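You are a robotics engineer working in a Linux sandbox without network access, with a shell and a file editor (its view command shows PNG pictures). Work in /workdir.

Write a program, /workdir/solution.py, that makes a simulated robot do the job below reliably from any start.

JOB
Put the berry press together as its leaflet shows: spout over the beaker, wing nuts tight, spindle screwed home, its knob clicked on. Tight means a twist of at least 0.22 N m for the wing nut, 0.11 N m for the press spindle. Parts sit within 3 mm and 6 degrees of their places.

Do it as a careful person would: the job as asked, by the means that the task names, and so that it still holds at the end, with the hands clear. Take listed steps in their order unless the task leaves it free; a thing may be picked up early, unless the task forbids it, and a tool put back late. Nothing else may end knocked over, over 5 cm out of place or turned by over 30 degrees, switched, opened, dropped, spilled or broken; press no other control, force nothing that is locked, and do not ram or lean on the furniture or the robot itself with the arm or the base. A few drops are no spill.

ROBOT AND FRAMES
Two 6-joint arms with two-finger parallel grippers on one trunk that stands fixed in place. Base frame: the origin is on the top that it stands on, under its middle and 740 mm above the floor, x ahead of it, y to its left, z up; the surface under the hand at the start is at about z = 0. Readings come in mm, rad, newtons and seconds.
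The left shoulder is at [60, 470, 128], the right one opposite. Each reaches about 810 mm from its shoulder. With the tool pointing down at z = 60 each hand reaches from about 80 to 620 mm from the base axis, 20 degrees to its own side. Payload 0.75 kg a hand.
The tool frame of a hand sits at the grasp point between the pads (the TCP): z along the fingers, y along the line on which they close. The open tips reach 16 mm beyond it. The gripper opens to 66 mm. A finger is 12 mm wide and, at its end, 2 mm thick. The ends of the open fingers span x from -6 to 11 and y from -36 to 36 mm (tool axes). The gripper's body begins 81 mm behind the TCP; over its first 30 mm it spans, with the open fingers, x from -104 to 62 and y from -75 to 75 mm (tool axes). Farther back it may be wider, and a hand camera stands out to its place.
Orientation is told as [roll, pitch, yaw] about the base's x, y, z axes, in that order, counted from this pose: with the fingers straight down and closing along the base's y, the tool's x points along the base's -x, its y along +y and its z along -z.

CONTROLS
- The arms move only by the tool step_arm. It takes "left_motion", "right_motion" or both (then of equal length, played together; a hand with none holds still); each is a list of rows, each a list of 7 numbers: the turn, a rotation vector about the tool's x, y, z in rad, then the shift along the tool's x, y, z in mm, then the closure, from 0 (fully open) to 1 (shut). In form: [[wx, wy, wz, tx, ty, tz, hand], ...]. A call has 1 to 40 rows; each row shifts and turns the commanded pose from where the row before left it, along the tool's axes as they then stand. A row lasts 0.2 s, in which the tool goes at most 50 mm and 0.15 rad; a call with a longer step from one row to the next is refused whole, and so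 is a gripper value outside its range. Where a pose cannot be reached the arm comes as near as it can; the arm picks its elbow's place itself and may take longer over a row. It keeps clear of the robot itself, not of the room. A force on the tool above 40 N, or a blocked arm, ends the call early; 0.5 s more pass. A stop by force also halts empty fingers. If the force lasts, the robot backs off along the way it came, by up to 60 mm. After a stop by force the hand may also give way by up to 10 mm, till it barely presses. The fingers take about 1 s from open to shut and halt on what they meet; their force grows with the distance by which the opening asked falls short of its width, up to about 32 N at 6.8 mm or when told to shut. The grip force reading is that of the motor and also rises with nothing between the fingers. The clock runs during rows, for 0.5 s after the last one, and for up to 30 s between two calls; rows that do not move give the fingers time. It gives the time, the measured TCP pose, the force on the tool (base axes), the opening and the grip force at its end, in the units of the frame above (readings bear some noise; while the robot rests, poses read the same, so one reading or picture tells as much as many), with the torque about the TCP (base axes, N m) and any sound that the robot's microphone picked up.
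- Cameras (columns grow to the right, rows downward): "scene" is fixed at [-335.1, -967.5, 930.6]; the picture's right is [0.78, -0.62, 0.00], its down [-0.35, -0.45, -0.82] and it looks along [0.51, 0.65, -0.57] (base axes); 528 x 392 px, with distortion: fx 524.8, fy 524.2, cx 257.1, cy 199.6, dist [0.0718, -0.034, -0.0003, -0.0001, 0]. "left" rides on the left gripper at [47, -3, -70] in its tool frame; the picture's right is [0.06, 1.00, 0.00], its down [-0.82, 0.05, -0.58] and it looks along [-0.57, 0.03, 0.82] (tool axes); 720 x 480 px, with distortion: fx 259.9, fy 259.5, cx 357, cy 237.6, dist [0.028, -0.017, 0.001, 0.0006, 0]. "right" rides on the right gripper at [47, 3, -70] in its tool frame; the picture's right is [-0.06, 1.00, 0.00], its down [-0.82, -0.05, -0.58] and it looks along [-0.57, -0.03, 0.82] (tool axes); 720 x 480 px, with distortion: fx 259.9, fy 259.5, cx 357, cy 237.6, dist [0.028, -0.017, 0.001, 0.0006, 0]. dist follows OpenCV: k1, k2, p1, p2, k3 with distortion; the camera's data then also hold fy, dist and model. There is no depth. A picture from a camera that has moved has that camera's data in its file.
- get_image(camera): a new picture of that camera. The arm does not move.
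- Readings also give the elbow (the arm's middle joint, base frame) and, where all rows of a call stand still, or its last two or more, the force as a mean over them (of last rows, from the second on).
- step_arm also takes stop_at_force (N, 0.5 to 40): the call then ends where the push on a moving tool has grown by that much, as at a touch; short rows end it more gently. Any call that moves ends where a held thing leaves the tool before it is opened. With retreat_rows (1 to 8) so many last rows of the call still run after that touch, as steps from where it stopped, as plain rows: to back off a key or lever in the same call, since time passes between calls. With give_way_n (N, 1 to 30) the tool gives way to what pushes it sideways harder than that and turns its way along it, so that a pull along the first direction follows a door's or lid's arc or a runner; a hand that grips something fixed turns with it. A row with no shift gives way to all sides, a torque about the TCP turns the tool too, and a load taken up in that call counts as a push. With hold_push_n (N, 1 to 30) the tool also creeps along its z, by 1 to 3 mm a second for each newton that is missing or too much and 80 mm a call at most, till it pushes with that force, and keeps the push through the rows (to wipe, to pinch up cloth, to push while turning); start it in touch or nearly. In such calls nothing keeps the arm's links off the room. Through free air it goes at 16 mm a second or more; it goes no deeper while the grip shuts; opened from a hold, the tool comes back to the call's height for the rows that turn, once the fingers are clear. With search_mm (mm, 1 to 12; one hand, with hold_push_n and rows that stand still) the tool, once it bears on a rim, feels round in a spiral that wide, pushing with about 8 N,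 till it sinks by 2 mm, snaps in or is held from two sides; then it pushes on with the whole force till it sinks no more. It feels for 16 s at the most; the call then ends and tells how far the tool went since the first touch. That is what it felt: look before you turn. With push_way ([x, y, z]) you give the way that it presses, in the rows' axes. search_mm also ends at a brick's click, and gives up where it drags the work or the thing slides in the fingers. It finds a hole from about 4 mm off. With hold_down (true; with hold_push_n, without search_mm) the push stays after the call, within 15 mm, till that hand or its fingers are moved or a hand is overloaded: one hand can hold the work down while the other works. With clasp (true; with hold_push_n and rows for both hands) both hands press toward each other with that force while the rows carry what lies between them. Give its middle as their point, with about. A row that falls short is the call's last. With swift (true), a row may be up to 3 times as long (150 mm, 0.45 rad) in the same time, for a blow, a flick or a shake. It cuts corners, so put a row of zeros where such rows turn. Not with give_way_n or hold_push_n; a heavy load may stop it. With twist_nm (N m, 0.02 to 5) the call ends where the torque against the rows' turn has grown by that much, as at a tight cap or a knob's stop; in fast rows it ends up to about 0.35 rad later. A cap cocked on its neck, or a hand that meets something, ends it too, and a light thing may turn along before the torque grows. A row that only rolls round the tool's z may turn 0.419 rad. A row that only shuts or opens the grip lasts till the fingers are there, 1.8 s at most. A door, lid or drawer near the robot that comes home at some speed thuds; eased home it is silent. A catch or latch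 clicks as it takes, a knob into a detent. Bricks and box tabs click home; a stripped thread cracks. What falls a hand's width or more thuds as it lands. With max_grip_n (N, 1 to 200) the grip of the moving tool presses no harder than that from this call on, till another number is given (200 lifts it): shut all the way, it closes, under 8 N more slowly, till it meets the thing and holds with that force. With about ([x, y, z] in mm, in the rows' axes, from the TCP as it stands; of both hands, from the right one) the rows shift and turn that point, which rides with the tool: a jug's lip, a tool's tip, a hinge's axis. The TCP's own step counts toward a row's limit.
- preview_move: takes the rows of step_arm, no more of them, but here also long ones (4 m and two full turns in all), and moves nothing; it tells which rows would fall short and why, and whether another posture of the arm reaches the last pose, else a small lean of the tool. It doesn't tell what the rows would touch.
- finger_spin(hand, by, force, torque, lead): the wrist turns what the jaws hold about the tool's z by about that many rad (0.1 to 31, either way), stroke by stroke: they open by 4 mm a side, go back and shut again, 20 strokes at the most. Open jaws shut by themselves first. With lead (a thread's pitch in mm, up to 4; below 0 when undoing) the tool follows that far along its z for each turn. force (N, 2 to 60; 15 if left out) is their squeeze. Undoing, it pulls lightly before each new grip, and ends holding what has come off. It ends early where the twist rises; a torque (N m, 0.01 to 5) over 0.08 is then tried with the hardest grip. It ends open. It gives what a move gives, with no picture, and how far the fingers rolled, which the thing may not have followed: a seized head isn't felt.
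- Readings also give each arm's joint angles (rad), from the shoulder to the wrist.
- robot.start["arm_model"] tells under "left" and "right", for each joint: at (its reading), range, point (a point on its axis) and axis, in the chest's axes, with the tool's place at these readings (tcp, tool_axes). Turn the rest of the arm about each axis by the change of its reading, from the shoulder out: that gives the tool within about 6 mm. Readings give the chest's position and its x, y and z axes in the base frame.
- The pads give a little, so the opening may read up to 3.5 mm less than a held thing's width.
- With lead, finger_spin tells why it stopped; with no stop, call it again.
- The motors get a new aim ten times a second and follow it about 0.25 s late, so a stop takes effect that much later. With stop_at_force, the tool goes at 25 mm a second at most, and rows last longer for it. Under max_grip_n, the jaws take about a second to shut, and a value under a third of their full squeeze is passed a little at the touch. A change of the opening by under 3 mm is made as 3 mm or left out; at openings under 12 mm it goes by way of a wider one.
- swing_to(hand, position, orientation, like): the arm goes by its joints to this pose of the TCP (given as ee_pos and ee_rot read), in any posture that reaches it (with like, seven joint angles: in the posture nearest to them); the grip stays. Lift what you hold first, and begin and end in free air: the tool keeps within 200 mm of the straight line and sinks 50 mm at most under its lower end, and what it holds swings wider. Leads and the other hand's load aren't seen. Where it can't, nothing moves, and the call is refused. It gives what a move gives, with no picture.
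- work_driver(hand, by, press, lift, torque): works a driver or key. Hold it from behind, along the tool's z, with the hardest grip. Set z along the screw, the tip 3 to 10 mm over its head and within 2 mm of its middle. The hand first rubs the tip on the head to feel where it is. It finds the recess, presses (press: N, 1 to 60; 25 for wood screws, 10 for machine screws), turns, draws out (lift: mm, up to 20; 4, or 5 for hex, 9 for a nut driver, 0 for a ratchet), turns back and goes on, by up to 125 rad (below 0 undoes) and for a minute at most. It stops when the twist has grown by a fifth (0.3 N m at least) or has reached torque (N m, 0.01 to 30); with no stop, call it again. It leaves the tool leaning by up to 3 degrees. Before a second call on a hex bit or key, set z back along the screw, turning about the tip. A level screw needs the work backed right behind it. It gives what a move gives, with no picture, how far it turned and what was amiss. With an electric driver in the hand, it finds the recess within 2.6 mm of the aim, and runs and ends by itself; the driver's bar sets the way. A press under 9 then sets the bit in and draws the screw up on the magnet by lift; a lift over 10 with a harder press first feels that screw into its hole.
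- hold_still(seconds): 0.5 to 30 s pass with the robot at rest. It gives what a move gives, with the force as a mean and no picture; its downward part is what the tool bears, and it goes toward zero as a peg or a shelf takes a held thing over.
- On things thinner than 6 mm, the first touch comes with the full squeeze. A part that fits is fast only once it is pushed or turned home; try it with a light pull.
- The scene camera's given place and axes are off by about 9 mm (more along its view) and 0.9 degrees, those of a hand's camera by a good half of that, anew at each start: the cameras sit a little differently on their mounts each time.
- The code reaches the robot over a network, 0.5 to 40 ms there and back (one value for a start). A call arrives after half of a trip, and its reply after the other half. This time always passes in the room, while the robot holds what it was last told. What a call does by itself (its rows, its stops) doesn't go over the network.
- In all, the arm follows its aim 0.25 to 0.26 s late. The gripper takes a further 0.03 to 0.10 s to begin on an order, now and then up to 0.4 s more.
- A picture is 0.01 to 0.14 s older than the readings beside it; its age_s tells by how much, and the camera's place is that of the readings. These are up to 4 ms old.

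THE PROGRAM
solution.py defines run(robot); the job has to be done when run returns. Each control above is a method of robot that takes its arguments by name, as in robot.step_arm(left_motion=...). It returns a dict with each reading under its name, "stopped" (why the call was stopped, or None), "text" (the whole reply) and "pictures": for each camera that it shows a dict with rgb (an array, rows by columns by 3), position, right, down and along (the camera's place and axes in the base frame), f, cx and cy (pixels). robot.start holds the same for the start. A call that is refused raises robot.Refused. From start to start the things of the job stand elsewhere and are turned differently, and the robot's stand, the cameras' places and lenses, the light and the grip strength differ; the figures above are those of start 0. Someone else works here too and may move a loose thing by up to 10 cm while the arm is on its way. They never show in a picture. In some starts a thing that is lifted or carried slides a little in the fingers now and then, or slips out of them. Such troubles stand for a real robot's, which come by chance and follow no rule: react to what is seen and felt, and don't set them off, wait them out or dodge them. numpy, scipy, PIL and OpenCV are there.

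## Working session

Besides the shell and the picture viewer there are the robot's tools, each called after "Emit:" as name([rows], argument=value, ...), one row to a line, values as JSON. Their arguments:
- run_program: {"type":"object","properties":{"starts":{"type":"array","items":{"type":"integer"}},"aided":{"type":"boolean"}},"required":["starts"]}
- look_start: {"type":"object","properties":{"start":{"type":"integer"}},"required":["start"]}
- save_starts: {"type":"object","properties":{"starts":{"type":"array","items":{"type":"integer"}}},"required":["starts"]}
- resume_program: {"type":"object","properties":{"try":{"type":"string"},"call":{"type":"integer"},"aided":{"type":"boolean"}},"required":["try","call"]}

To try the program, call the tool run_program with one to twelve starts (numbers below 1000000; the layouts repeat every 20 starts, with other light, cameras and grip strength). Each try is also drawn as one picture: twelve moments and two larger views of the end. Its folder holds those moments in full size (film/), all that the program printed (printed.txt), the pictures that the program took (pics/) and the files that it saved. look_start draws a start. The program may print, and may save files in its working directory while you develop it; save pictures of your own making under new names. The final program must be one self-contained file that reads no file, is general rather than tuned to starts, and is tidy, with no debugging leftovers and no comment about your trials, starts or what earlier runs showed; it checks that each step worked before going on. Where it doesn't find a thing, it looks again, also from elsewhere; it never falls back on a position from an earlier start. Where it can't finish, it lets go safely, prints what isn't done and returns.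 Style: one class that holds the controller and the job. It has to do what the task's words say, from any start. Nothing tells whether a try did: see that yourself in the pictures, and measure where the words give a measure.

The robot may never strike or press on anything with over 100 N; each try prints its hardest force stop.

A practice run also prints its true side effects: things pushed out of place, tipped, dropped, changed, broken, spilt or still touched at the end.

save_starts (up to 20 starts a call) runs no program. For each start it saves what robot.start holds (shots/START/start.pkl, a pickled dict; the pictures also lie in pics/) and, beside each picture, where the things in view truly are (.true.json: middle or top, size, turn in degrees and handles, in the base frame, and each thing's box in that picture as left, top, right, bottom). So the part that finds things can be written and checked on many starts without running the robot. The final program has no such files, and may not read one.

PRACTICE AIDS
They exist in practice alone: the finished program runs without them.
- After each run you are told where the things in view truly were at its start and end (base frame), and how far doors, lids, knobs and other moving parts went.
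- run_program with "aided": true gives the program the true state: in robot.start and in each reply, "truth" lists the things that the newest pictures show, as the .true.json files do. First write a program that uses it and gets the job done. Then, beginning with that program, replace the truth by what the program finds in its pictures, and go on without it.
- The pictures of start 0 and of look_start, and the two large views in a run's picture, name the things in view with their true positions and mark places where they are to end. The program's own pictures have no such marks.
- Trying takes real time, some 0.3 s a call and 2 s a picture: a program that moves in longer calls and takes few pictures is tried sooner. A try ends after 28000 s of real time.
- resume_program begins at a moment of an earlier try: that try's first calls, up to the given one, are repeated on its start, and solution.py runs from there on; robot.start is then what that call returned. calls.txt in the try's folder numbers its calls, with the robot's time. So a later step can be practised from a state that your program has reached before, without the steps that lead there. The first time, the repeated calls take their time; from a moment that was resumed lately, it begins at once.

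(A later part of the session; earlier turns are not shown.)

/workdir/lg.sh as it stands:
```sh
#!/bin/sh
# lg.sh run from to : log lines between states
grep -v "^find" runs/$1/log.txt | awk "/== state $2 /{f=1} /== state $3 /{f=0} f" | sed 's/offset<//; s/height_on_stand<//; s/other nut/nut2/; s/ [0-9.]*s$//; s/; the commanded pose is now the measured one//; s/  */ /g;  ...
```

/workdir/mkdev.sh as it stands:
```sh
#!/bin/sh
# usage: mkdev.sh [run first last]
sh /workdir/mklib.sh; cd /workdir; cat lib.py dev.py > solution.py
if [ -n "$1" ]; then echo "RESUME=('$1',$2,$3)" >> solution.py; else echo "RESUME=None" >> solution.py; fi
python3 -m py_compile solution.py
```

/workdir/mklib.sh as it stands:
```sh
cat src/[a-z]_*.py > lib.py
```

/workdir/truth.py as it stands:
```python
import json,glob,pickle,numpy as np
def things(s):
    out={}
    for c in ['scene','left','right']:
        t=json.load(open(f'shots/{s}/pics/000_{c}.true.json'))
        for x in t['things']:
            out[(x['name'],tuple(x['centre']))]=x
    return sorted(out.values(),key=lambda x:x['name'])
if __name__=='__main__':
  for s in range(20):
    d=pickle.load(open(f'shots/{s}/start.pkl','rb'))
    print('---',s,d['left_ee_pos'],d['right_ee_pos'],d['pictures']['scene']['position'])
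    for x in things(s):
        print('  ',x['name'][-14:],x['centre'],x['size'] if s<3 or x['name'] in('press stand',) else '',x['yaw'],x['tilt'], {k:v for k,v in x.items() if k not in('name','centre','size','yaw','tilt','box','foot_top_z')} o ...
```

```bash
cd /workdir; sleep 60; tail -8 /tmp/bash_jobs.1000/923d744503b6/stdout; cat /tmp/bash_jobs.1000/923d744503b6/rc
```

```text
12 76s EARLY nut l6.7/w40/1/0=>(312,357,t90) [42s] bea l0.0/1/0 pan l0.0/6/5 dis l0.0/1/0 bas r0.6/20/20 pla l0.2/8/20 bar r1.1/35/35 nut l2.9/40/50 =>(251,287,t0) l0.1/0/0 nut r3.1/44/45 =>(454,-238,t0) r0.4/20/20 spi l1.1/32/50 kno l0.7/29/30
13 76s EARLY other nut r6.8/w40/2/0=>(356,-155,t90) [29s] bea l0.0/1/0 pan l0.1/0/0 dis l0.0/0/0 bas r0.0/5/5 pla r0.1/9/10 bar r0.2/15/15 nut r2.8/45/45 =>(315,-184,t0) r0.2/0/0 nut l5.9/28/70 **spindle NONE** kno r0.4/18/20
14 46s [8s] bea l0.2/3/20 pan l1.2/35/35 dis r0.1/5/5 bas r0.0/1/0 pla r0.0/1/0 bar r0.1/6/5 nut r3.0/46/45 =>(290,137,t0) l0.4/20/20 nut r2.9/30/60 =>(373,-334,t0) r0.1/0/0 spi l2.6/41/45 kno r0.2/10/10
15 84s EARLY other nut l7.3/w40/16/20=>(272,349,t90) [39s] bea l0.1/10/10 pan l0.0/5/5 dis l0.0/0/0 bas r0.6/20/20 pla r0.6/19/30 bar l0.8/35/35 nut l2.8/45/45 =>(245,291,t0) l0.1/0/0 nut l3.1/44/45 =>(245,291,t0) l0.5/20/20 spi l1.0/40/40 kno l0.2/17/15
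16 68s [16s] bea l0.1/14/10 pan l0.1/0/0 dis l0.8/19/20 bas r0.6/20/20 pla r0.8/29/30 bar r1.2/35/35 nut r4.9/42/45 =>(341,-238,t0) r2.3/50/50 nut r3.2/49/45 =>(461,-234,t0) r0.4/20/20 spi l2.1/2/80 kno l0.1/8/15
17 42s [5s] bea l0.2/16/10 pan l0.0/5/5 dis l0.0/6/5 bas r0.1/15/15 pla r0.3/7/20 bar r0.6/25/25 nut l2.6/41/45 =>(275,270,t0) l0.2/0/0 nut r2.8/45/45 =>(210,-179,t0) r0.2/10/10 spi l3.0/29/60 kno r0.8/29/30
18 49s [14s] bea l0.0/4/5 pan l0.1/5/5 dis l0.1/13/10 bas r0.0/1/0 pla r0.0/4/5 bar r0.1/11/10 nut r2.7/47/40 =>(140,195,t0) l0.2/5/5 nut r2.7/45/45 =>(391,-265,t0) r0.1/0/0 spi l2.0/45/50 kno r0.2/15/15
19 96s EARLY nut r6.7/w40/3/0=>(257,-356,t90) [48s] bea l0.0/1/0 pan l0.1/5/5 dis l0.1/5/5 bas r0.0/0/0 pla r0.0/5/5 bar r0.1/10/10 nut r3.2/52/40 =>(234,201,t0) l0.2/5/5 nut r2.9/40/50 =>(394,-316,t0) r0.1/0/0 spi r2.6/20/10 =>(336,-334,t80) r1.0/35/45 kno r0.4/18/20
0
```

```bash
cd /workdir
sh mkdev.sh; tail -3 solution.py
```

```text
    except Exception: P(traceback.format_exc());raise
    finally: P('real',round(time.time()-T0))
RESUME=None
```

Emit:
run_program(starts=[24,25], aided=true)

```text
start 24: the program ran to its end; ended at 1365 s after 591 calls; force stops 0; side effects: none; picture: runs/024_start24/film.png
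truly, at the start (base frame, mm): press stand middle [335.0, -20.0, 109.0], turned -90.0 degrees; juice beaker middle [298.0, 339.0, 28.0], turned 132.0 degrees; juice pan middle [400.0, 175.0, 20.0], turned -90.0 degrees; drain disc middle [181.0, 327.0, 19.0], turned -177.0 degrees; stave basket middle [473.0, -213.0, 44.0], turned 28.0 degrees; pressing plate middle [409.0, -379.0, 39.0], turned 168.0 degrees; cross bar middle [318.0, -255.0, 20.0], turned -90.0 degrees; wing nut middle [183.0, -257.0, 9.0], turned 60.0 degrees; wing nut middle [259.0, -315.0, 17.0], turned 4.0 degrees; press spindle middle [377.0, 280.0, 21.0], turned 61.0 degrees; spindle knob middle [185.0, -366.0, 19.0], turned 119.0 degrees; spindle block middle [435.0, 292.0, 24.0], turned -90.0 degrees; berry press leaflet middle [615.0, 274.0, 133.0], turned -91.0 degrees; berry press board middle [340.0, -20.0, 5.0], turned -90.0 degrees
truly, at the end (base frame, mm): press stand middle [335.0, -20.0, 109.0], turned -90.0 degrees; juice beaker middle [269.0, -20.0, 41.0], turned 37.0 degrees; juice pan middle [349.0, -19.0, 82.0], turned -91.0 degrees; drain disc middle [364.0, -19.0, 87.0], turned -62.0 degrees; stave basket middle [363.0, -20.0, 110.0], turned 77.0 degrees; pressing plate middle [365.0, -19.0, 130.0], turned -81.0 degrees; cross bar middle [366.0, -20.0, 185.0], turned -90.0 degrees; wing nut middle [365.0, -105.0, 203.0], turned 39.0 degrees; wing nut middle [365.0, 65.0, 203.0], turned 14.0 degrees; press spindle middle [366.0, -20.0, 209.0], turned 147.0 degrees; spindle knob middle [366.0, -20.0, 251.0], turned -65.0 degrees; spindle block middle [435.0, 292.0, 24.0], turned -90.0 degrees; berry press leaflet middle [615.0, 274.0, 133.0], turned -91.0 degrees
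The nut needs another try: the left arm was stopped: stopped in row 7 (left hand): the held thing left the tool; the commanded pose is now the measured one
The nut needs another try: the left arm was stopped: stopped in row 9 (left hand): the held thing left the tool; the commanded pose is now the measured one

start 25: the program ran to its end; ended at 443 s after 230 calls; force stops 6, the hardest at 50 N; side effects: berry press yoke is still touched; picture: runs/024_start25/film.png
truly, at the start (base frame, mm): press stand middle [335.0, 80.0, 109.0], turned -90.0 degrees; juice beaker middle [228.0, 444.0, 26.0], turned -120.0 degrees; juice pan middle [393.0, 284.0, 20.0], turned -84.0 degrees; drain disc middle [214.0, 337.0, 21.0], turned -114.0 degrees; stave basket middle [448.0, -106.0, 44.0], turned -19.0 degrees; pressing plate middle [412.0, -251.0, 40.0], turned -120.0 degrees; cross bar middle [318.0, -155.0, 20.0], turned -90.0 degrees; wing nut middle [178.0, 174.0, 11.0], turned 125.0 degrees; wing nut middle [230.0, -186.0, 17.0], turned -167.0 degrees; press spindle middle [353.0, 379.0, 21.0], turned 131.0 degrees; spindle knob middle [178.0, -260.0, 18.0], turned 15.0 degrees; berry press board middle [340.0, 80.0, 5.0], turned -90.0 degrees; spindle block middle [435.0, 392.0, 24.0], turned -90.0 degrees; berry press leaflet middle [610.0, 380.0, 133.0], turned -90.0 degrees
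truly, at the end (base frame, mm): press stand middle [314.0, 24.0, 109.0], turned -65.0 degrees; juice beaker middle [254.0, -5.0, 41.0], turned -45.0 degrees; juice pan middle [328.0, 28.0, 82.0], turned -66.0 degrees; drain disc middle [342.0, 34.0, 87.0], turned -106.0 degrees; stave basket middle [342.0, 33.0, 110.0], turned 42.0 degrees; pressing plate middle [342.0, 31.0, 130.0], turned -95.0 degrees; cross bar middle [265.0, 420.0, 324.0], turned -11.0 degrees; wing nut middle [178.0, 174.0, 11.0], turned 125.0 degrees; wing nut middle [230.0, -186.0, 17.0], turned -167.0 degrees; press spindle middle [353.0, 378.0, 22.0], turned 132.0 degrees; spindle knob middle [178.0, -260.0, 18.0], turned 15.0 degrees; spindle block middle [435.0, 392.0, 24.0], turned -90.0 degrees; berry press leaflet middle [610.0, 380.0, 133.0], turned -90.0 degrees
The bar needs another try: the left arm was stopped: stopped in row 4 (left hand): the force on the tool passed its limit at 40 N (the readings are from after the stop); the commanded pose is now the measured one
The bar needs another try: the left arm was stopped: stopped in row 4 (left hand): the force on the tool passed its limit at 40 N (the readings are from after the stop); the commanded pose is now the measured one
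The bar needs another try: the left arm was stopped: stopped in row 4 (left hand): the force on the tool passed its limit at 40 N (the readings are from after the stop); the commanded pose is now the measured one
The bar needs another try: the left arm was stopped: stopped in row 4 (left hand): the force on the tool passed its limit at 40 N (the readings are from after the stop); the commanded pose is now the measured one
The bar needs another try: the left arm was stopped: stopped in row 5 (left hand): the force on the tool passed its limit at 40 N (the readings are from after the stop); the commanded pose is now the measured one
The bar needs another try: the stand is not where it was
The bar needs another try: the left arm was stopped: it fell short of its aim
Stopped, as the bar could not be fitted. Not done: bar, nut, nut, spindle, knob
The left arm could not withdraw as planned: the left arm was stopped: stopped in row 10 (left hand): the force on the tool passed its limit at 50 N (the readings are from after the stop); the commanded pose is now the measured one
```

```bash
cd /workdir; sh lg.sh 024_start25 4 X 190
```

```text
== state 4 plate call 146 real 430
plan right cost 0.84 w 23.6 pick lean 30 place lean 30 halfway False
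149 t290 r take plate sc 0.50/247 w40.0 at [412.6 -251.4 38.4] tilt 0.6 err [0.6 -0.4 -1.6] tilt 0
151 t293 r take plate sc 0.45/281 w40.0 at [412.7 -252. 39.6] tilt 0.6 err [0.7 -1. -0.4] tilt 0
156 t300 r take plate sc 0.49/272 w22.7 at [413.6 -253.4 78.5] tilt 0.4 err [1.6 -1.4 0.5] tilt 0 slid 0.2mm 6.8deg
158 t306 r put plate sc 0.48/271 w22.7 off [-1.1 0.9 62.9] tilt 0.2 yaw 92 | st 0.57/131 err [-0. 0.4 0.3] tilt 1 slid 0.5mm 8.2deg
160 t308 r aims plate sc 0.50/267 w22.7 off [-0.5 -1.9 49.7] tilt 1.4 yaw 84 | st 0.64/136 err [-0. 1.1 1.1] tilt 1 slid 0.3mm 2.7deg
162 t310 r aims plate sc 0.49/271 w22.7 off [0. 0.3 49.1] tilt 0.3 yaw 95 | st 0.61/112 err [-0.2 0.7 1.4] tilt 1 slid 0.4mm 8.0deg
164 t313 r enters plate sc 0.58/239 w22.7 off [1.1 -1. 41.5] tilt 1.6 yaw 92 | st 0.61/155 err [0.6 -0.2 0.8] tilt 1 slid 1.2mm 9.0deg
166 t317 r put plate sc 0.50/140 w22.7 off [-0.9 -0.3 0.9] tilt 1.1 yaw 88 | st 0.64/139 err [0.5 0.1 1.2] tilt 0 slid 1.2mm 7.6deg
169 t321 r sits plate sc 0.54/144 w33.5 off [-0.7 -0.1 0.8] tilt 1.0 yaw 88 | st 0.62/262 err [-0.3 0.3 1.1] tilt 0
170 t321 r sits plate sc 0.56/144 w33.5 off [-0.8 -0. 0.4] tilt 0.0 yaw 87 | st 0.61/262 err [0.1 0.1 0.7] tilt 0
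== state 5 bar call 170 real 478
plan left cost 1.11 w 29.6 pick lean 30 place lean 30 halfway False
174 t340 l take bar sc 0.64/201 w45.6 at [320.4 -154.8 19.3] tilt 0.5 err [2.4 0.2 -0.7] tilt 0
176 t342 l take bar sc 0.61/208 w45.6 at [321. -155.8 19.8] tilt 0.0 err [3. -0.8 -0.2] tilt 0
182 t350 l take bar sc 0.62/200 w29.7 at [320.5 -153.2 52. ] tilt 0.7 err [3.5 -0.2 -0. ] tilt 0 slid 1.1mm 0.5deg
 # 183 ['stopped in row 4 (left hand): the force on the tool passed its limit at 40 N (the readings are from after the stop); the commanded pose is now the measured on
!! The bar needs another try: the left arm was stopped: stopped in row 4 (left hand): the force on the tool passed its limit at 40 N (the readings are from after the stop)
 # 186 ['stopped in row 4 (left hand): the force on the tool passed its limit at 40 N (the readings are from after the stop); the commanded pose is now the measured on
!! The bar needs another try: the left arm was stopped: stopped in row 4 (left hand): the force on the tool passed its limit at 40 N (the readings are from after the stop)
 # 189 ['stopped in row 4 (left hand): the force on the tool passed its limit at 40 N (the readings are from after the stop); the commanded pose is now the measured on
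!! The bar needs another try: the left arm was stopped: stopped in row 4 (left hand): the force on the tool passed its limit at 40 N (the readings are from after the stop)
 # 192 ['stopped in row 4 (left hand): the force on the tool passed its limit at 40 N (the readings are from after the stop); the commanded pose is now the measured on
!! The bar needs another try: the left arm was stopped: stopped in row 4 (left hand): the force on the tool passed its limit at 40 N (the readings are from after the stop)
 # 195 ['stopped in row 5 (left hand): the force on the tool passed its limit at 40 N (the readings are from after the stop); the commanded pose is now the measured on
!! The bar needs another try: the left arm was stopped: stopped in row 5 (left hand): the force on the tool passed its limit at 40 N (the readings are from after the stop)
200 t396 l put bar sc 0.23/187 w30.0 off [-2.5 2.5 46. ] tilt 5.6 yaw -174 | st 0.69/22 err [3.4 4.7 -8.7] tilt 15 slid 2.9mm 7.9deg
202 t398 l aims bar sc 0.27/186 w29.7 off [-4.9 -1.1 38.9] tilt 2.3 yaw -179 | st 0.19/2 err [-0.7 4.3 -6.8] tilt 14 slid 4.5mm 9.8deg
204 t400 l aims bar sc 0.27/186 w30.0 off [0.1 2. 33.9] tilt 1.9 yaw -179 | st 0.24/2 err [3.1 3.4 -7.7] tilt 13 slid 3.5mm 11.4deg
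206 t402 l aims bar sc 0.29/174 w30.0 off [3.7 0.8 35.3] tilt 5.4 yaw -179 | st 0.28/3 err [8.7 3.2 -7.4] tilt 14 slid 6.8mm 15.6deg
208 t404 l aims bar sc 0.30/98 w30.0 off [2. -3.6 35.3] tilt 11.7 yaw -178 | st 0.00/0 err [8.1 2.9 -7.5] tilt 15 slid 6.7mm 23.3deg
210 t407 l aims bar sc 0.31/166 w30.0 off [9.3 -7.9 43.7] tilt 7.5 yaw 176 | st 0.00/0 err [12.9 2.3 -0. ] tilt 14 slid 11.3mm 15.1deg
212 t409 l put bar sc 0.30/98 w29.7 off [5.8 -5.2 36.8] tilt 7.6 yaw -177 | st 0.00/0 err [12.3 3.5 -8. ] tilt 14 slid 10.1mm 24.0deg
214 t411 l aims bar sc 0.28/101 w30.0 off [7.4 -10.1 41.7] tilt 6.3 yaw -180 | st 0.00/0 err [12.6 2.8 -4. ] tilt 15 slid 11.6mm 24.4deg
216 t413 l aims bar sc 0.29/101 w30.0 off [8.6 -10.5 44. ] tilt 2.2 yaw -180 | st 0.00/0 err [14.3 1.9 -1.6] tilt 15 slid 12.3mm 24.0deg
218 t415 l aims bar sc 0.25/103 w30.0 off [9.2 -10.1 42.1] tilt 3.8 yaw 179 | st 0.00/0 err [14. 1.9 -1.5] tilt 13 slid 13.1mm 24.5deg
220 t417 l aims bar sc 0.23/106 w30.0 off [7.6 -10.5 39.5] tilt 2.2 yaw -179 | st 0.00/53 err [12.8 2.6 -3.1] tilt 14 slid 11.9mm 26.1deg
222 t419 l aims bar sc 0.25/107 w30.2 off [4.9 -12.1 38.9] tilt 1.6 yaw 178 | st 0.00/51 err [8.9 0.9 -1.7] tilt 12 slid 9.5mm 25.1deg
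!! The bar needs another try: the stand is not where it was
!! The bar needs another try: the left arm was stopped: it fell short of its aim
!! Stopped, as the bar could not be fitted. Not done: bar, nut, nut, spindle, knob
 # 228 ['stopped in row 10 (left hand): the force on the tool passed its limit at 50 N (the readings are from after the stop); the commanded pose is now the measured o
!! The left arm could not withdraw as planned: the left arm was stopped: stopped in row 10 (left hand): the force on the tool passed its limit at 50 N (the readings are from after the stop)
real 665
```

View /workdir/runs/024_start25/film.png

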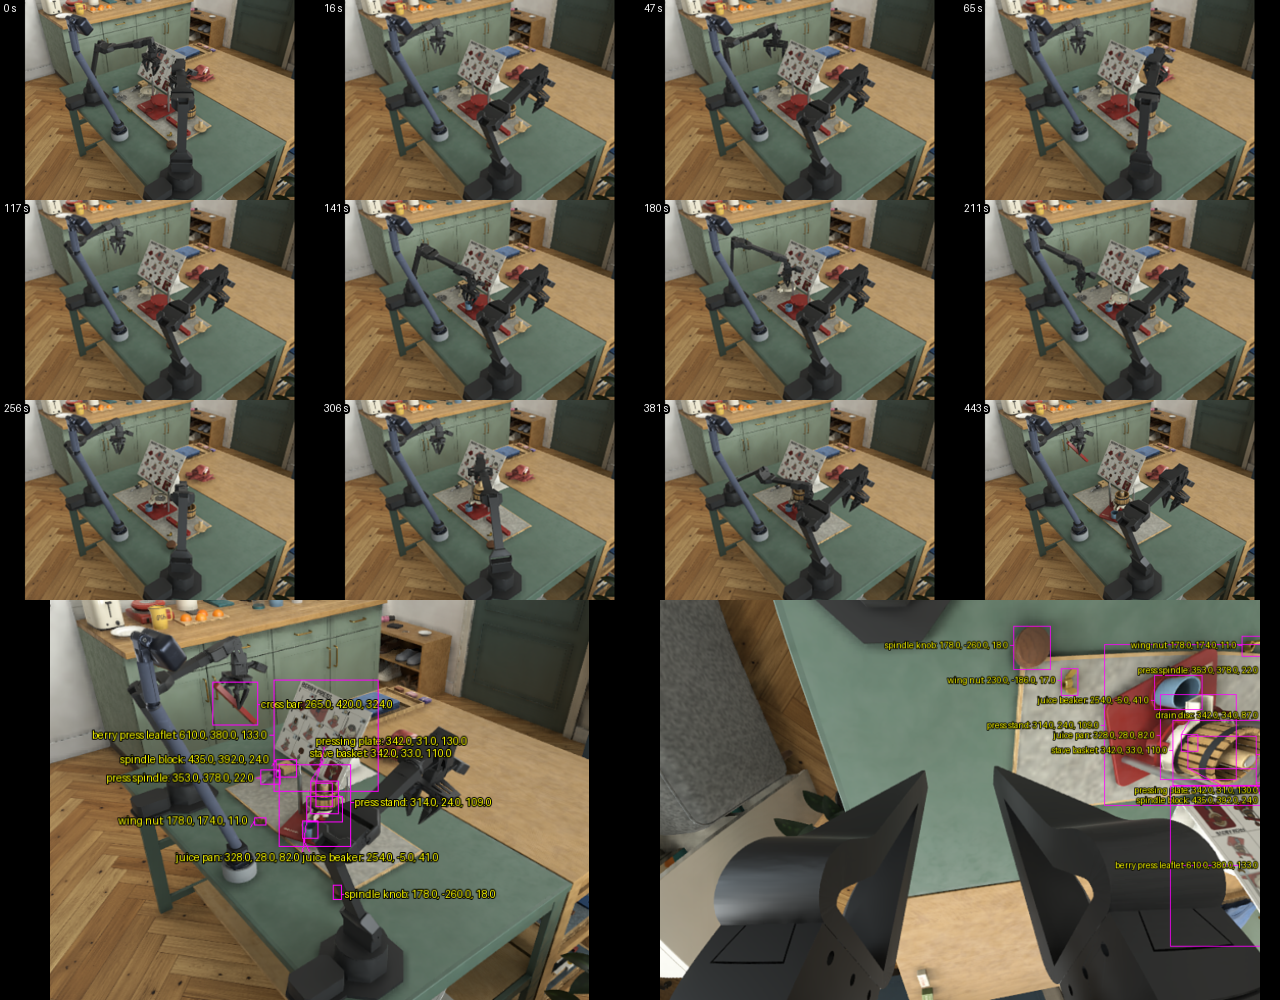

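```bash
cd /workdir && sed -n 171,200p runs/024_start25/replies.txt | cut -c1-250; ls runs/024_start25/film runs/024_start25 | head -40; grep -n "" runs/024_start25/calls.txt | sed -n 181,186p | cut -c1-600
```

```text
171 step_arm {'left_motion': 2, 'max_grip_n': 200} 324.6 [268.0, 421.2, 322.2] [-0.11, 0.124, -0.035] F [-0.5, -0.4, -1.0] T [-0.08, -0.05, -0.02] w 45.6 0.0 []
172 step_arm {'right_motion': 24} 332.9 [267.9, -419.5, 323.3] [0.143, 0.131, 0.068] F [3.6, 1.0, 2.7] T [-0.05, -0.19, 0.01] w 33.5 0.0 []
173 step_arm {'left_motion': 30} 339.5 [312.1, -132.9, 69.5] [0.068, -0.52, -1.62] F [0.2, -1.2, 2.7] T [0.13, -0.01, -0.03] w 45.6 0.0 []
174 get_image {'camera': 'left'} None None None F None T None w None None 
175 step_arm {'left_motion': 7} 341.8 [317.4, -149.5, 40.5] [0.024, -0.517, -1.599] F [-6.1, 10.9, -0.2] T [-0.06, -0.14, 0.02] w 45.6 0.0 []
176 get_image {'camera': 'left'} None None None F None T None w None None 
177 step_arm {'left_motion': 6} 343.8 [317.8, -157.8, 30.4] [0.035, -0.524, -1.602] F [-4.7, 11.2, 0.0] T [-0.13, 0.01, 0.04] w 45.6 0.2 []
178 step_arm {'left_motion': 3} 345.0 [317.8, -157.4, 31.3] [0.038, -0.524, -1.609] F [5.8, -12.4, -1.8] T [-0.07, 0.03, 0.0] w 45.6 0.1 []
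179 step_arm {'left_motion': 3} 346.1 [316.9, -156.4, 31.2] [0.035, -0.521, -1.607] F [5.0, -11.6, -1.9] T [-0.05, -0.11, 0.05] w 45.6 0.1 []
180 step_arm {'left_motion': 4, 'max_grip_n': 30} 347.6 [316.4, -155.9, 31.2] [0.033, -0.522, -1.604] F [1.6, -4.4, 0.2] T [-0.11, -0.04, 0.04] w 29.7 33.3 []
181 step_arm {'left_motion': 8} 349.7 [315.7, -153.8, 63.4] [0.026, -0.508, -1.602] F [3.1, -4.7, -5.4] T [-0.11, 0.01, -0.01] w 29.7 32.5 []
182 get_image {'camera': 'left'} None None None F None T None w None None 
183 step_arm {'left_motion': 26} 352.5 [309.3, -138.5, 57.5] [-0.012, -0.433, -1.578] F [-4.5, 9.2, -3.4] T [0.07, 0.1, -0.02] w 29.7 33.0 ['stops so far: 1, the hardest at 40 N', 'stopped in row 4 (left hand): the force on the tool passed its limit 
184 swing_to {'hand': 'left'} 353.2 [308.7, -137.1, 57.0] [-0.016, -0.426, -1.578] F [-3.6, 9.1, -4.0] T [-0.07, -0.02, -0.02] w 29.7 33.0 ['stops so far: 1, the hardest at 40 N']
185 step_arm {'left_motion': 8} 356.3 [308.5, -136.1, 92.2] [-0.021, -0.419, -1.573] F [-5.2, 10.9, -4.2] T [-0.17, -0.02, 0.0] w 29.7 32.8 ['stops so far: 1, the hardest at 40 N']
186 step_arm {'left_motion': 20} 359.9 [302.5, -121.7, 62.9] [-0.06, -0.34, -1.56] F [-4.3, 8.8, -3.7] T [-0.1, -0.06, 0.02] w 29.7 33.0 ['stops so far: 2, the hardest at 40 N', 'stopped in row 4 (left hand): the force on the tool passed its limit at
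187 swing_to {'hand': 'left'} 360.6 [302.2, -121.5, 61.3] [-0.06, -0.338, -1.559] F [2.8, -7.0, -1.0] T [0.12, 0.01, -0.01] w 29.7 32.7 ['stops so far: 2, the hardest at 40 N']
188 step_arm {'left_motion': 8} 363.8 [302.6, -120.3, 95.9] [-0.063, -0.328, -1.553] F [-4.4, 6.7, -3.0] T [-0.16, 0.03, 0.01] w 29.7 32.8 ['stops so far: 2, the hardest at 40 N']
189 step_arm {'left_motion': 20} 367.4 [295.9, -104.4, 67.4] [-0.103, -0.241, -1.545] F [-5.0, 10.0, -3.1] T [-0.13, -0.02, 0.01] w 29.7 33.6 ['stops so far: 3, the hardest at 40 N', 'stopped in row 4 (left hand): the force on the tool passed its lim
190 swing_to {'hand': 'left'} 368.1 [295.8, -104.4, 66.4] [-0.103, -0.239, -1.545] F [-0.2, 0.5, -4.4] T [-0.11, -0.05, 0.01] w 29.7 33.2 ['stops so far: 3, the hardest at 40 N']
191 step_arm {'left_motion': 5} 371.2 [295.9, -104.0, 81.8] [-0.106, -0.229, -1.546] F [-2.9, 4.6, -2.2] T [-0.13, -0.01, -0.01] w 29.7 32.5 ['stops so far: 3, the hardest at 40 N']
192 step_arm {'left_motion': 20} 374.2 [288.4, -87.7, 41.1] [-0.156, -0.129, -1.544] F [-5.4, 10.0, -3.4] T [-0.1, 0.02, -0.01] w 30.2 33.5 ['stops so far: 4, the hardest at 40 N', 'stopped in row 4 (left hand): the force on the tool passed its limit
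193 swing_to {'hand': 'left'} 375.0 [288.3, -86.4, 31.1] [-0.161, -0.115, -1.539] F [5.5, -11.6, -3.9] T [0.08, 0.09, -0.01] w 30.2 33.1 ['stops so far: 4, the hardest at 40 N']
194 step_arm {'left_motion': 5} 377.7 [287.9, -85.1, 47.0] [-0.164, -0.105, -1.532] F [-3.7, 7.6, -2.4] T [-0.14, -0.06, 0.04] w 30.2 32.8 ['stops so far: 4, the hardest at 40 N']
195 step_arm {'left_motion': 33} 380.9 [281.0, -61.1, 49.7] [-0.203, -0.019, -1.529] F [-5.4, 9.2, -3.8] T [-0.1, -0.07, 0.03] w 30.2 33.0 ['stops so far: 5, the hardest at 40 N', 'stopped in row 5 (left hand): the force on the tool passed its limit 
196 swing_to {'hand': 'left'} 381.6 [280.7, -60.4, 50.2] [-0.204, -0.015, -1.529] F [-3.4, 6.2, -3.6] T [-0.07, -0.04, 0.01] w 30.0 33.0 ['stops so far: 5, the hardest at 40 N']
197 step_arm {'left_motion': 5} 384.4 [280.3, -58.9, 66.7] [-0.204, -0.01, -1.529] F [-5.2, 9.6, -3.3] T [-0.13, -0.03, 0.04] w 30.0 33.1 ['stops so far: 5, the hardest at 40 N']
198 step_arm {'left_motion': 40} 394.7 [376.1, 92.1, 275.9] [0.04, -0.51, -1.564] F [2.2, -1.1, -0.4] T [0.11, 0.03, 0.0] w 30.0 32.7 ['stops so far: 5, the hardest at 40 N']
199 step_arm {'left_motion': 4} 396.0 [364.1, 83.5, 239.8] [0.028, -0.496, -1.592] F [0.5, 0.3, -0.4] T [0.16, 0.02, -0.04] w 30.0 32.5 ['stops so far: 5, the hardest at 40 N']
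200 get_image {'camera': 'left'} None None None F None T None w None None 
runs/024_start25:
calls.txt
film
film.png
log.txt
o0049.jpg
o0051.jpg
o0056.jpg
o0058.jpg
o0060.jpg
o0062.jpg
o0064.jpg
o0066.jpg
o0068.jpg
o0070.jpg
o0072.jpg
o0075.jpg
o0076.jpg
o0079.jpg
o0081.jpg
o0087.jpg
o0089.jpg
o0091.jpg
o0093.jpg
o0095.jpg
o0097.jpg
o0100.jpg
o0101.jpg
o0104.jpg
o0106.jpg
o0110.jpg
o0112.jpg
o0114.jpg
o0116.jpg
o0118.jpg
o0121.jpg
o0122.jpg
o0126.jpg
o0128.jpg
o0132.jpg
181:181 349.7 s step_arm
182:182 349.7 s get_image
183:183 352.5 s step_arm
184:184 353.2 s swing_to
185:185 356.3 s step_arm
186:186 359.9 s step_arm
```

```bash
cd /workdir && sh lg.sh 024_start24 0 6 150 | grep -v " take \| sits " | head -90; tail -1 runs/024_start24/log.txt; grep "== state" runs/024_start24/log.txt
```

```text
== state 0 beaker call 46 real 185
plan left cost 0.17 w 50 pick lean 16 place lean 10 halfway False
57 t140 l put beaker sc 0.61/251 w48.0 off [-2. 0.7 20.9] tilt 0.2 yaw 18 | st 0.53/546 err [0.1 -0.1 -0.1] tilt 0 slid 2.1mm 2.3deg
59 t142 l aims beaker sc 0.58/249 w48.0 off [-0.1 -0.9 9.8] tilt 0.3 yaw 16 | st 0.50/614 err [0. -0.6 0.8] tilt 1 slid 2.2mm 2.4deg
61 t144 l aims beaker sc 0.59/247 w48.0 off [0.1 -1.6 7.7] tilt 0.3 yaw 14 | st 0.52/618 err [0.2 -0.4 0.7] tilt 0 slid 2.2mm 1.6deg
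63 t145 l aims beaker sc 0.60/248 w48.0 off [0.7 0.8 12.5] tilt 0.3 yaw 14 | st 0.51/600 err [-0.3 -0.1 0.5] tilt 1 slid 2.2mm 0.6deg
65 t147 l aims beaker sc 0.60/246 w48.0 off [-0.1 0.9 12.2] tilt 0.2 yaw 16 | st 0.51/613 err [-0.1 -0. 0.2] tilt 1 slid 2.2mm 1.5deg
67 t148 l aims beaker sc 0.60/248 w48.0 off [-0.1 -1. 10.3] tilt 0.2 yaw 15 | st 0.50/614 err [-0.1 -0.8 0.3] tilt 0 slid 2.2mm 1.2deg
69 t151 l enters beaker sc 0.56/252 w48.0 off [0.7 -0.2 1.3] tilt 1.0 yaw 18 | st 0.48/648 err [-0.1 0.2 0.3] tilt 1 slid 2.2mm 4.1deg
71 t152 l put beaker sc 0.57/248 w47.8 off [0.4 -0. 0.7] tilt 2.0 yaw 14 | st 0.47/617 err [-0.2 -0.2 0.7] tilt 2 slid 2.4mm 4.2deg
== state 1 pan call 75 real 252
plan left cost 0.16 w 7.8 pick lean 10 place lean 10 halfway False
86 t185 l put pan sc 0.50/412 w7.0 off [-1. 1.2 25.1] tilt 0.4 yaw -0 | st 0.68/50 err [-0.1 0.3 1.4] tilt 0 slid 1.2mm 0.3deg
88 t186 l aims pan sc 0.49/412 w7.0 off [-0.5 -0.3 14.8] tilt 0.4 yaw -0 | st 0.61/64 err [-0.5 0.7 1.1] tilt 0 slid 1.3mm 0.3deg
90 t189 l enters pan sc 0.49/412 w7.0 off [0.2 -0.1 5.2] tilt 0.2 yaw -0 | st 0.60/76 err [0.2 -0.1 1.4] tilt 0 slid 1.3mm 0.3deg
92 t190 l put pan sc 0.50/412 w7.0 off [0.1 -0.6 0.5] tilt 0.2 yaw -0 | st 0.55/104 err [0.1 0.5 0.7] tilt 0 slid 1.4mm 0.3deg
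== state 2 disc call 96 real 295
plan left cost 0.24 w 22 pick lean 3 place lean 10 halfway False
110 t232 l put disc sc 0.58/572 w21.1 off [0. 0.8 30.2] tilt 0.2 yaw -137 | st 0.57/146 err [-0.1 0. 1.5] tilt 0 slid 1.2mm 1.0deg
112 t235 l aims disc sc 0.60/576 w21.1 off [-1.6 0.4 18.1] tilt 0.5 yaw -129 | st 0.58/140 err [0.5 -0.1 1.3] tilt 0 slid 1.1mm 7.5deg
114 t237 l aims disc sc 0.59/579 w21.1 off [1.9 0.3 25.7] tilt 0.6 yaw -128 | st 0.56/133 err [-0.2 -0.5 0.8] tilt 1 slid 1.2mm 14.4deg
116 t239 l aims disc sc 0.62/572 w21.1 off [-2.3 -0.8 16.1] tilt 0.9 yaw -137 | st 0.49/157 err [-0.1 -0.3 1.3] tilt 1 slid 1.1mm 12.2deg
118 t241 l aims disc sc 0.61/578 w21.1 off [-1.7 -0.7 18.6] tilt 0.7 yaw -140 | st 0.49/155 err [0.5 -0.1 0.7] tilt 0 slid 1.1mm 6.9deg
120 t243 l aims disc sc 0.62/577 w21.1 off [-0.1 -1.1 22. ] tilt 0.4 yaw -131 | st 0.54/147 err [-0.2 0.2 1.1] tilt 0 slid 1.1mm 10.6deg
122 t246 l enters disc sc 0.62/580 w21.1 off [0.3 -0.4 10.1] tilt 0.2 yaw -137 | st 0.52/129 err [0.3 0.1 1.3] tilt 0 slid 1.1mm 9.1deg
124 t248 l put disc sc 0.60/577 w21.1 off [0.3 0.5 -0.2] tilt 0.4 yaw -138 | st 0.53/105 err [0.5 0.1 1. ] tilt 0 slid 1.4mm 6.6deg
== state 3 basket call 128 real 363
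plan right cost 0.02 w 5.4 pick lean 5 place lean 5 halfway False
141 t288 r put basket sc 0.52/491 w6.7 off [3.9 1.6 32.9] tilt 1.0 yaw 135 | st 0.59/246 err [0.5 -0.1 0.7] tilt 1 slid 1.5mm 2.3deg
143 t290 r aims basket sc 0.51/491 w6.6 off [-3.2 -0.4 14.7] tilt 0.2 yaw 136 | st 0.59/222 err [-0.1 0.5 0.5] tilt 0 slid 1.5mm 1.7deg
145 t291 r aims basket sc 0.49/493 w6.7 off [-0. 2. 11.9] tilt 0.2 yaw 136 | st 0.59/243 err [0.1 -0.1 0.6] tilt 0 slid 1.5mm 0.7deg
147 t293 r aims basket sc 0.51/489 w6.7 off [-1.1 -0.7 12.9] tilt 0.3 yaw 137 | st 0.61/243 err [0.1 0.2 0.7] tilt 0 slid 1.5mm 1.4deg
149 t295 r aims basket sc 0.49/494 w6.7 off [0.9 -0.7 12.9] tilt 0.2 yaw 133 | st 0.60/254 err [-0.1 0.1 0.7] tilt 0 slid 1.5mm 1.0deg
151 t297 r aims basket sc 0.50/492 w6.7 off [-0.9 -1.3 12.5] tilt 0.1 yaw 134 | st 0.59/246 err [0.2 -0.4 0.3] tilt 0 slid 1.5mm 1.5deg
153 t299 r enters basket sc 0.46/495 w7.0 off [0.3 -1.5 4.4] tilt 3.8 yaw 143 | st 0.58/225 err [-0.1 -0.4 1.1] tilt 4 slid 4.3mm 7.7deg
155 t302 r put basket sc 0.46/457 w6.7 off [-1.5 -2.3 0.5] tilt 1.2 yaw 138 | st 0.58/231 err [0.4 0.4 0.2] tilt 1 slid 3.7mm 9.9deg
== state 4 plate call 163 real 435
plan right cost 0.12 w 23.6 pick lean 7 place lean 15 halfway False
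174 t340 r put plate sc 0.57/267 w22.7 off [3.4 1.3 57.8] tilt 2.3 yaw -149 | st 0.67/153 err [-0.4 0.9 0.4] tilt 1 slid 0.3mm 7.2deg
176 t342 r aims plate sc 0.57/269 w22.7 off [-1.9 0.6 50.9] tilt 0.2 yaw -151 | st 0.67/146 err [0.3 0.4 0.4] tilt 1 slid 0.4mm 6.7deg
178 t344 r aims plate sc 0.59/267 w22.7 off [-0.1 1. 50.9] tilt 0.2 yaw -151 | st 0.68/148 err [0.2 -0.1 0.5] tilt 1 slid 0.6mm 5.7deg
180 t346 r enters plate sc 0.57/267 w22.7 off [0.7 0.1 44.7] tilt 0.1 yaw -148 | st 0.68/142 err [-0.2 -0. 0.2] tilt 1 slid 0.4mm 7.5deg
182 t351 r enters plate sc 0.56/267 w22.7 off [0.9 -0.6 41.1] tilt 0.3 yaw -150 | st 0.64/169 err [-0.2 0.3 0.6] tilt 1 slid 0.3mm 7.3deg
184 t355 r put plate sc 0.42/175 w22.7 off [-0.1 -0.7 0.1] tilt 0.6 yaw -149 | st 0.66/143 err [-0.3 0.5 0.7] tilt 1 slid 0.4mm 8.4deg
== state 5 bar call 188 real 491
plan right cost 0.33 w 29.6 pick lean 20 place lean 20 halfway False
201 t385 r put bar sc 0.71/216 w29.8 off [3.2 1.5 43.8] tilt 0.3 yaw -180 | st 0.61/72 err [-0.7 -0.8 -0.7] tilt 0 slid 0.3mm 0.4deg
203 t387 r aims bar sc 0.71/216 w29.8 off [0.3 -0.5 39.7] tilt 0.2 yaw -180 | st 0.72/72 err [-0.6 0.2 0.3] tilt 0 slid 0.3mm 0.4deg
205 t390 r enters bar sc 0.69/216 w29.8 off [-1.5 0.6 26.9] tilt 0.1 yaw 180 | st 0.72/72 err [-0.4 -0.6 0.5] tilt 0 slid 0.3mm 0.4deg
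207 t393 r put bar sc 0.69/211 w29.8 off [-1.6 1. 0.4] tilt 0.4 yaw -180 | st 0.67/109 err [-0.4 -0.1 1. ] tilt 0 slid 0.4mm 0.2deg
real 1813
== state 0 beaker call 46 real 185
== state 1 pan call 75 real 252
== state 2 disc call 96 real 295
== state 3 basket call 128 real 363
== state 4 plate call 163 real 435
== state 5 bar call 188 real 491
== state 6 nut call 211 real 534
== state 7 nut call 343 real 1007
== state 8 spindle call 476 real 1437
== state 9 knob call 550 real 1705
```

```bash
cd /workdir && cat replay.py; cat dev0.py | head -40; ls runs/024_start25/film runs/024_start25/pics | head -30
```

```text
"""Offline replay of observes from a dev run."""
import pickle,json,glob,sys,os,re,time,numpy as np,cv2
from lib import *
np.set_printoptions(precision=1,suppress=True,linewidth=220)
TN={'board':'board','leaflet':'leaflet','stand':'press stand','beaker':'beaker','pan':'pan','disc':'disc','basket':'basket','plate':'plate','bar':'cross bar','nut':'wing nut','spindle':'press spindle','knob':'knob','block':'block'}
def stream(run):
    f=open(f'runs/{run}/obs.pkl','rb')
    while True:
        try: yield pickle.load(f)
        except EOFError: return
_pics={}
def picture(run,n):
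    if run not in _pics:
        calls=[int(l.split()[0]) for l in open(f'runs/{run}/replies.txt') if l.split()[1]=='get_image']
        files=sorted(glob.glob(f'runs/{run}/pics/*.json'));files=[f for f in files if 'true' not in f]
        files=files[len(files)-len(calls):];_pics[run]=dict(zip(calls,files))
    f=_pics[run][n];p=json.load(open(f));p['rgb']=cv2.imread(f[:-5]+'.png')[...,::-1].copy();return p
SH=None
class Fake:
    def __init__(s,p): s.p=p
    def get_image(s,camera): return {'pictures':{camera:s.p}}
def restore(run,rec,cls=PressJob):
    global SH
    SH=SH or make_shapes()
    n,snap,an,tn,spread,ap,truth=rec
    job=cls.__new__(cls);vars(job).update(pickle.loads(snap));job.shapes=SH;job.matches=[];job.robot=Fake(picture(run,n))
    for t in job.things.values(): t.shape=SH[t.kind]
    return job,[a for a in job.arms if a.name==an][0],job.things[tn]
def centre(th): return apply(th.pose,{'stand':[0,-30,99.5],'pan':[0,-15,10.5],'knob':[0,0,11.5]}.get(th.kind,th.shape.middle))
def true(th,truth):
    T=[t for t in truth or [] if t['name'].endswith(TN[th.kind])]
    return min(T,key=lambda t:np.linalg.norm(centre(th)-t['centre'])) if T else None
def who(run): return {int(l.split()[0]):l.split()[3] for l in open(f'runs/{run}/log.txt') if re.match(r'\d+ t\d+ ',l)}
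def draw(job,view,things,zoom=1):
    im=cv2.resize(view.rgb[...,::-1],None,fx=zoom,fy=zoom,interpolation=cv2.INTER_CUBIC)
    for th in things:
        if th.pose is None: continue
        e=job.edges_of(view,th,3)
        if not len(e.local): continue
        for x,a in zip((e.pixels+.5)*zoom-.5,edge_equations(view,e,th.pose,1)[2]): cv2.circle(im,(int(x[0]*16),int(x[1]*16)),14,(0,255,0) if a>.4 else (255,0,255),-1,cv2.LINE_AA,4)
    return im
# offline helpers: a job with true poses from the saved starts
from lib import *
import pickle,time
from truth import things as true_things
np.set_printoptions(precision=2,suppress=True,linewidth=170)
NAMES={'berry press board':'board','berry press leaflet':'leaflet','press stand':'stand','juice beaker':'beaker','juice pan':'pan','drain disc':'disc','stave basket':'basket','pressing plate':'plate','cross bar':'bar','wing nut':'nut','press spindle':'spindle','spindle knob':'knob','spindle block':'block'}
def true_pose(t,S):
    k=NAMES[t['name']];yaw,tilt=t['yaw']*DEG,t['tilt']*DEG
    R=turn(yaw*Z)
    if k in('nut','spindle'): R=R@turn(tilt*X)
    mid={'stand':[0,-30,99.5],'pan':[0,-15,10.5],'knob':[0,0,11.5]}.get(k,S[k].middle)
    return pose(np.array(t['centre'])-R@mid,R)
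def offline(s,job=None):
    start=pickle.load(open(f'/workdir/shots/{s}/start.pkl','rb'))
    job=job or PressJob(Record(start=start));job.things={}
    for t in true_things(s):
        k=NAMES[t['name']]
        if k in job.shapes:
            n=k if k not in job.things else k+'2'
            job.things[n]=Record(name=n,kind=k,shape=job.shapes[k],pose=true_pose(t,job.shapes))
    return job
import glob
def surveyed(s,pick=None):
    start,data,truth=pickle.load(open(sorted(glob.glob(f'/workdir/runs/*_start{s}/survey.pkl'))[-1],'rb'))
    job=PressJob(Record(start=start));n=len(data)//2
    for i,d in enumerate(data):
        if pick is not None and i%n not in pick: continue
        rgb=cv2.imdecode(d['rgb'],1);K=d['K'];v=new_view(dict(rgb=rgb,f=K[0,0],fy=K[1,1],cx=K[0,2],cy=K[1,2],dist=d['dist']),arm=job.arms[d['arm']=='right'],read=d['read'],noise=np.zeros(6),opening=d['opening'])
        job.locate_view(v);job.views.append(v)
    return job,truth
def calibrated(s):
    job,truth=surveyed(s,[0,1,4,5,6,7,8,9,10]);A,N,M=pickle.load(open(f'/workdir/cal/{s}.pkl','rb'))
    for a,x in zip(job.arms,A): a.offsets,a.mount,a.mount_error=x
    for v,n in zip(job.views,N): v.noise=n;job.locate_view(v)
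    job.matches=[Record(first=job.views[i],second=job.views[j],a=a,b=b) for i,j,a,b in M]
    T=[]
    for t in truth+true_things(s):
        if t['name'] in NAMES and not any(u['name']==t['name'] and np.linalg.norm(np.subtract(u['centre'],t['centre']))<10 for u in T): T.append(t)
    return job,T
runs/024_start25/film:
00_0s.png
01_16s.png
02_47s.png
03_65s.png
04_117s.png
05_141s.png
06_180s.png
07_211s.png
08_256s.png
09_306s.png
10_381s.png
11_443s.png

runs/024_start25/pics:
000_left.json
000_left.png
000_right.json
000_right.png
000_scene.json
000_scene.png
012_left.json
012_left.png
014_left.json
014_left.png
017_left.json
017_left.png
019_left.json
019_left.png
022_left.json
```

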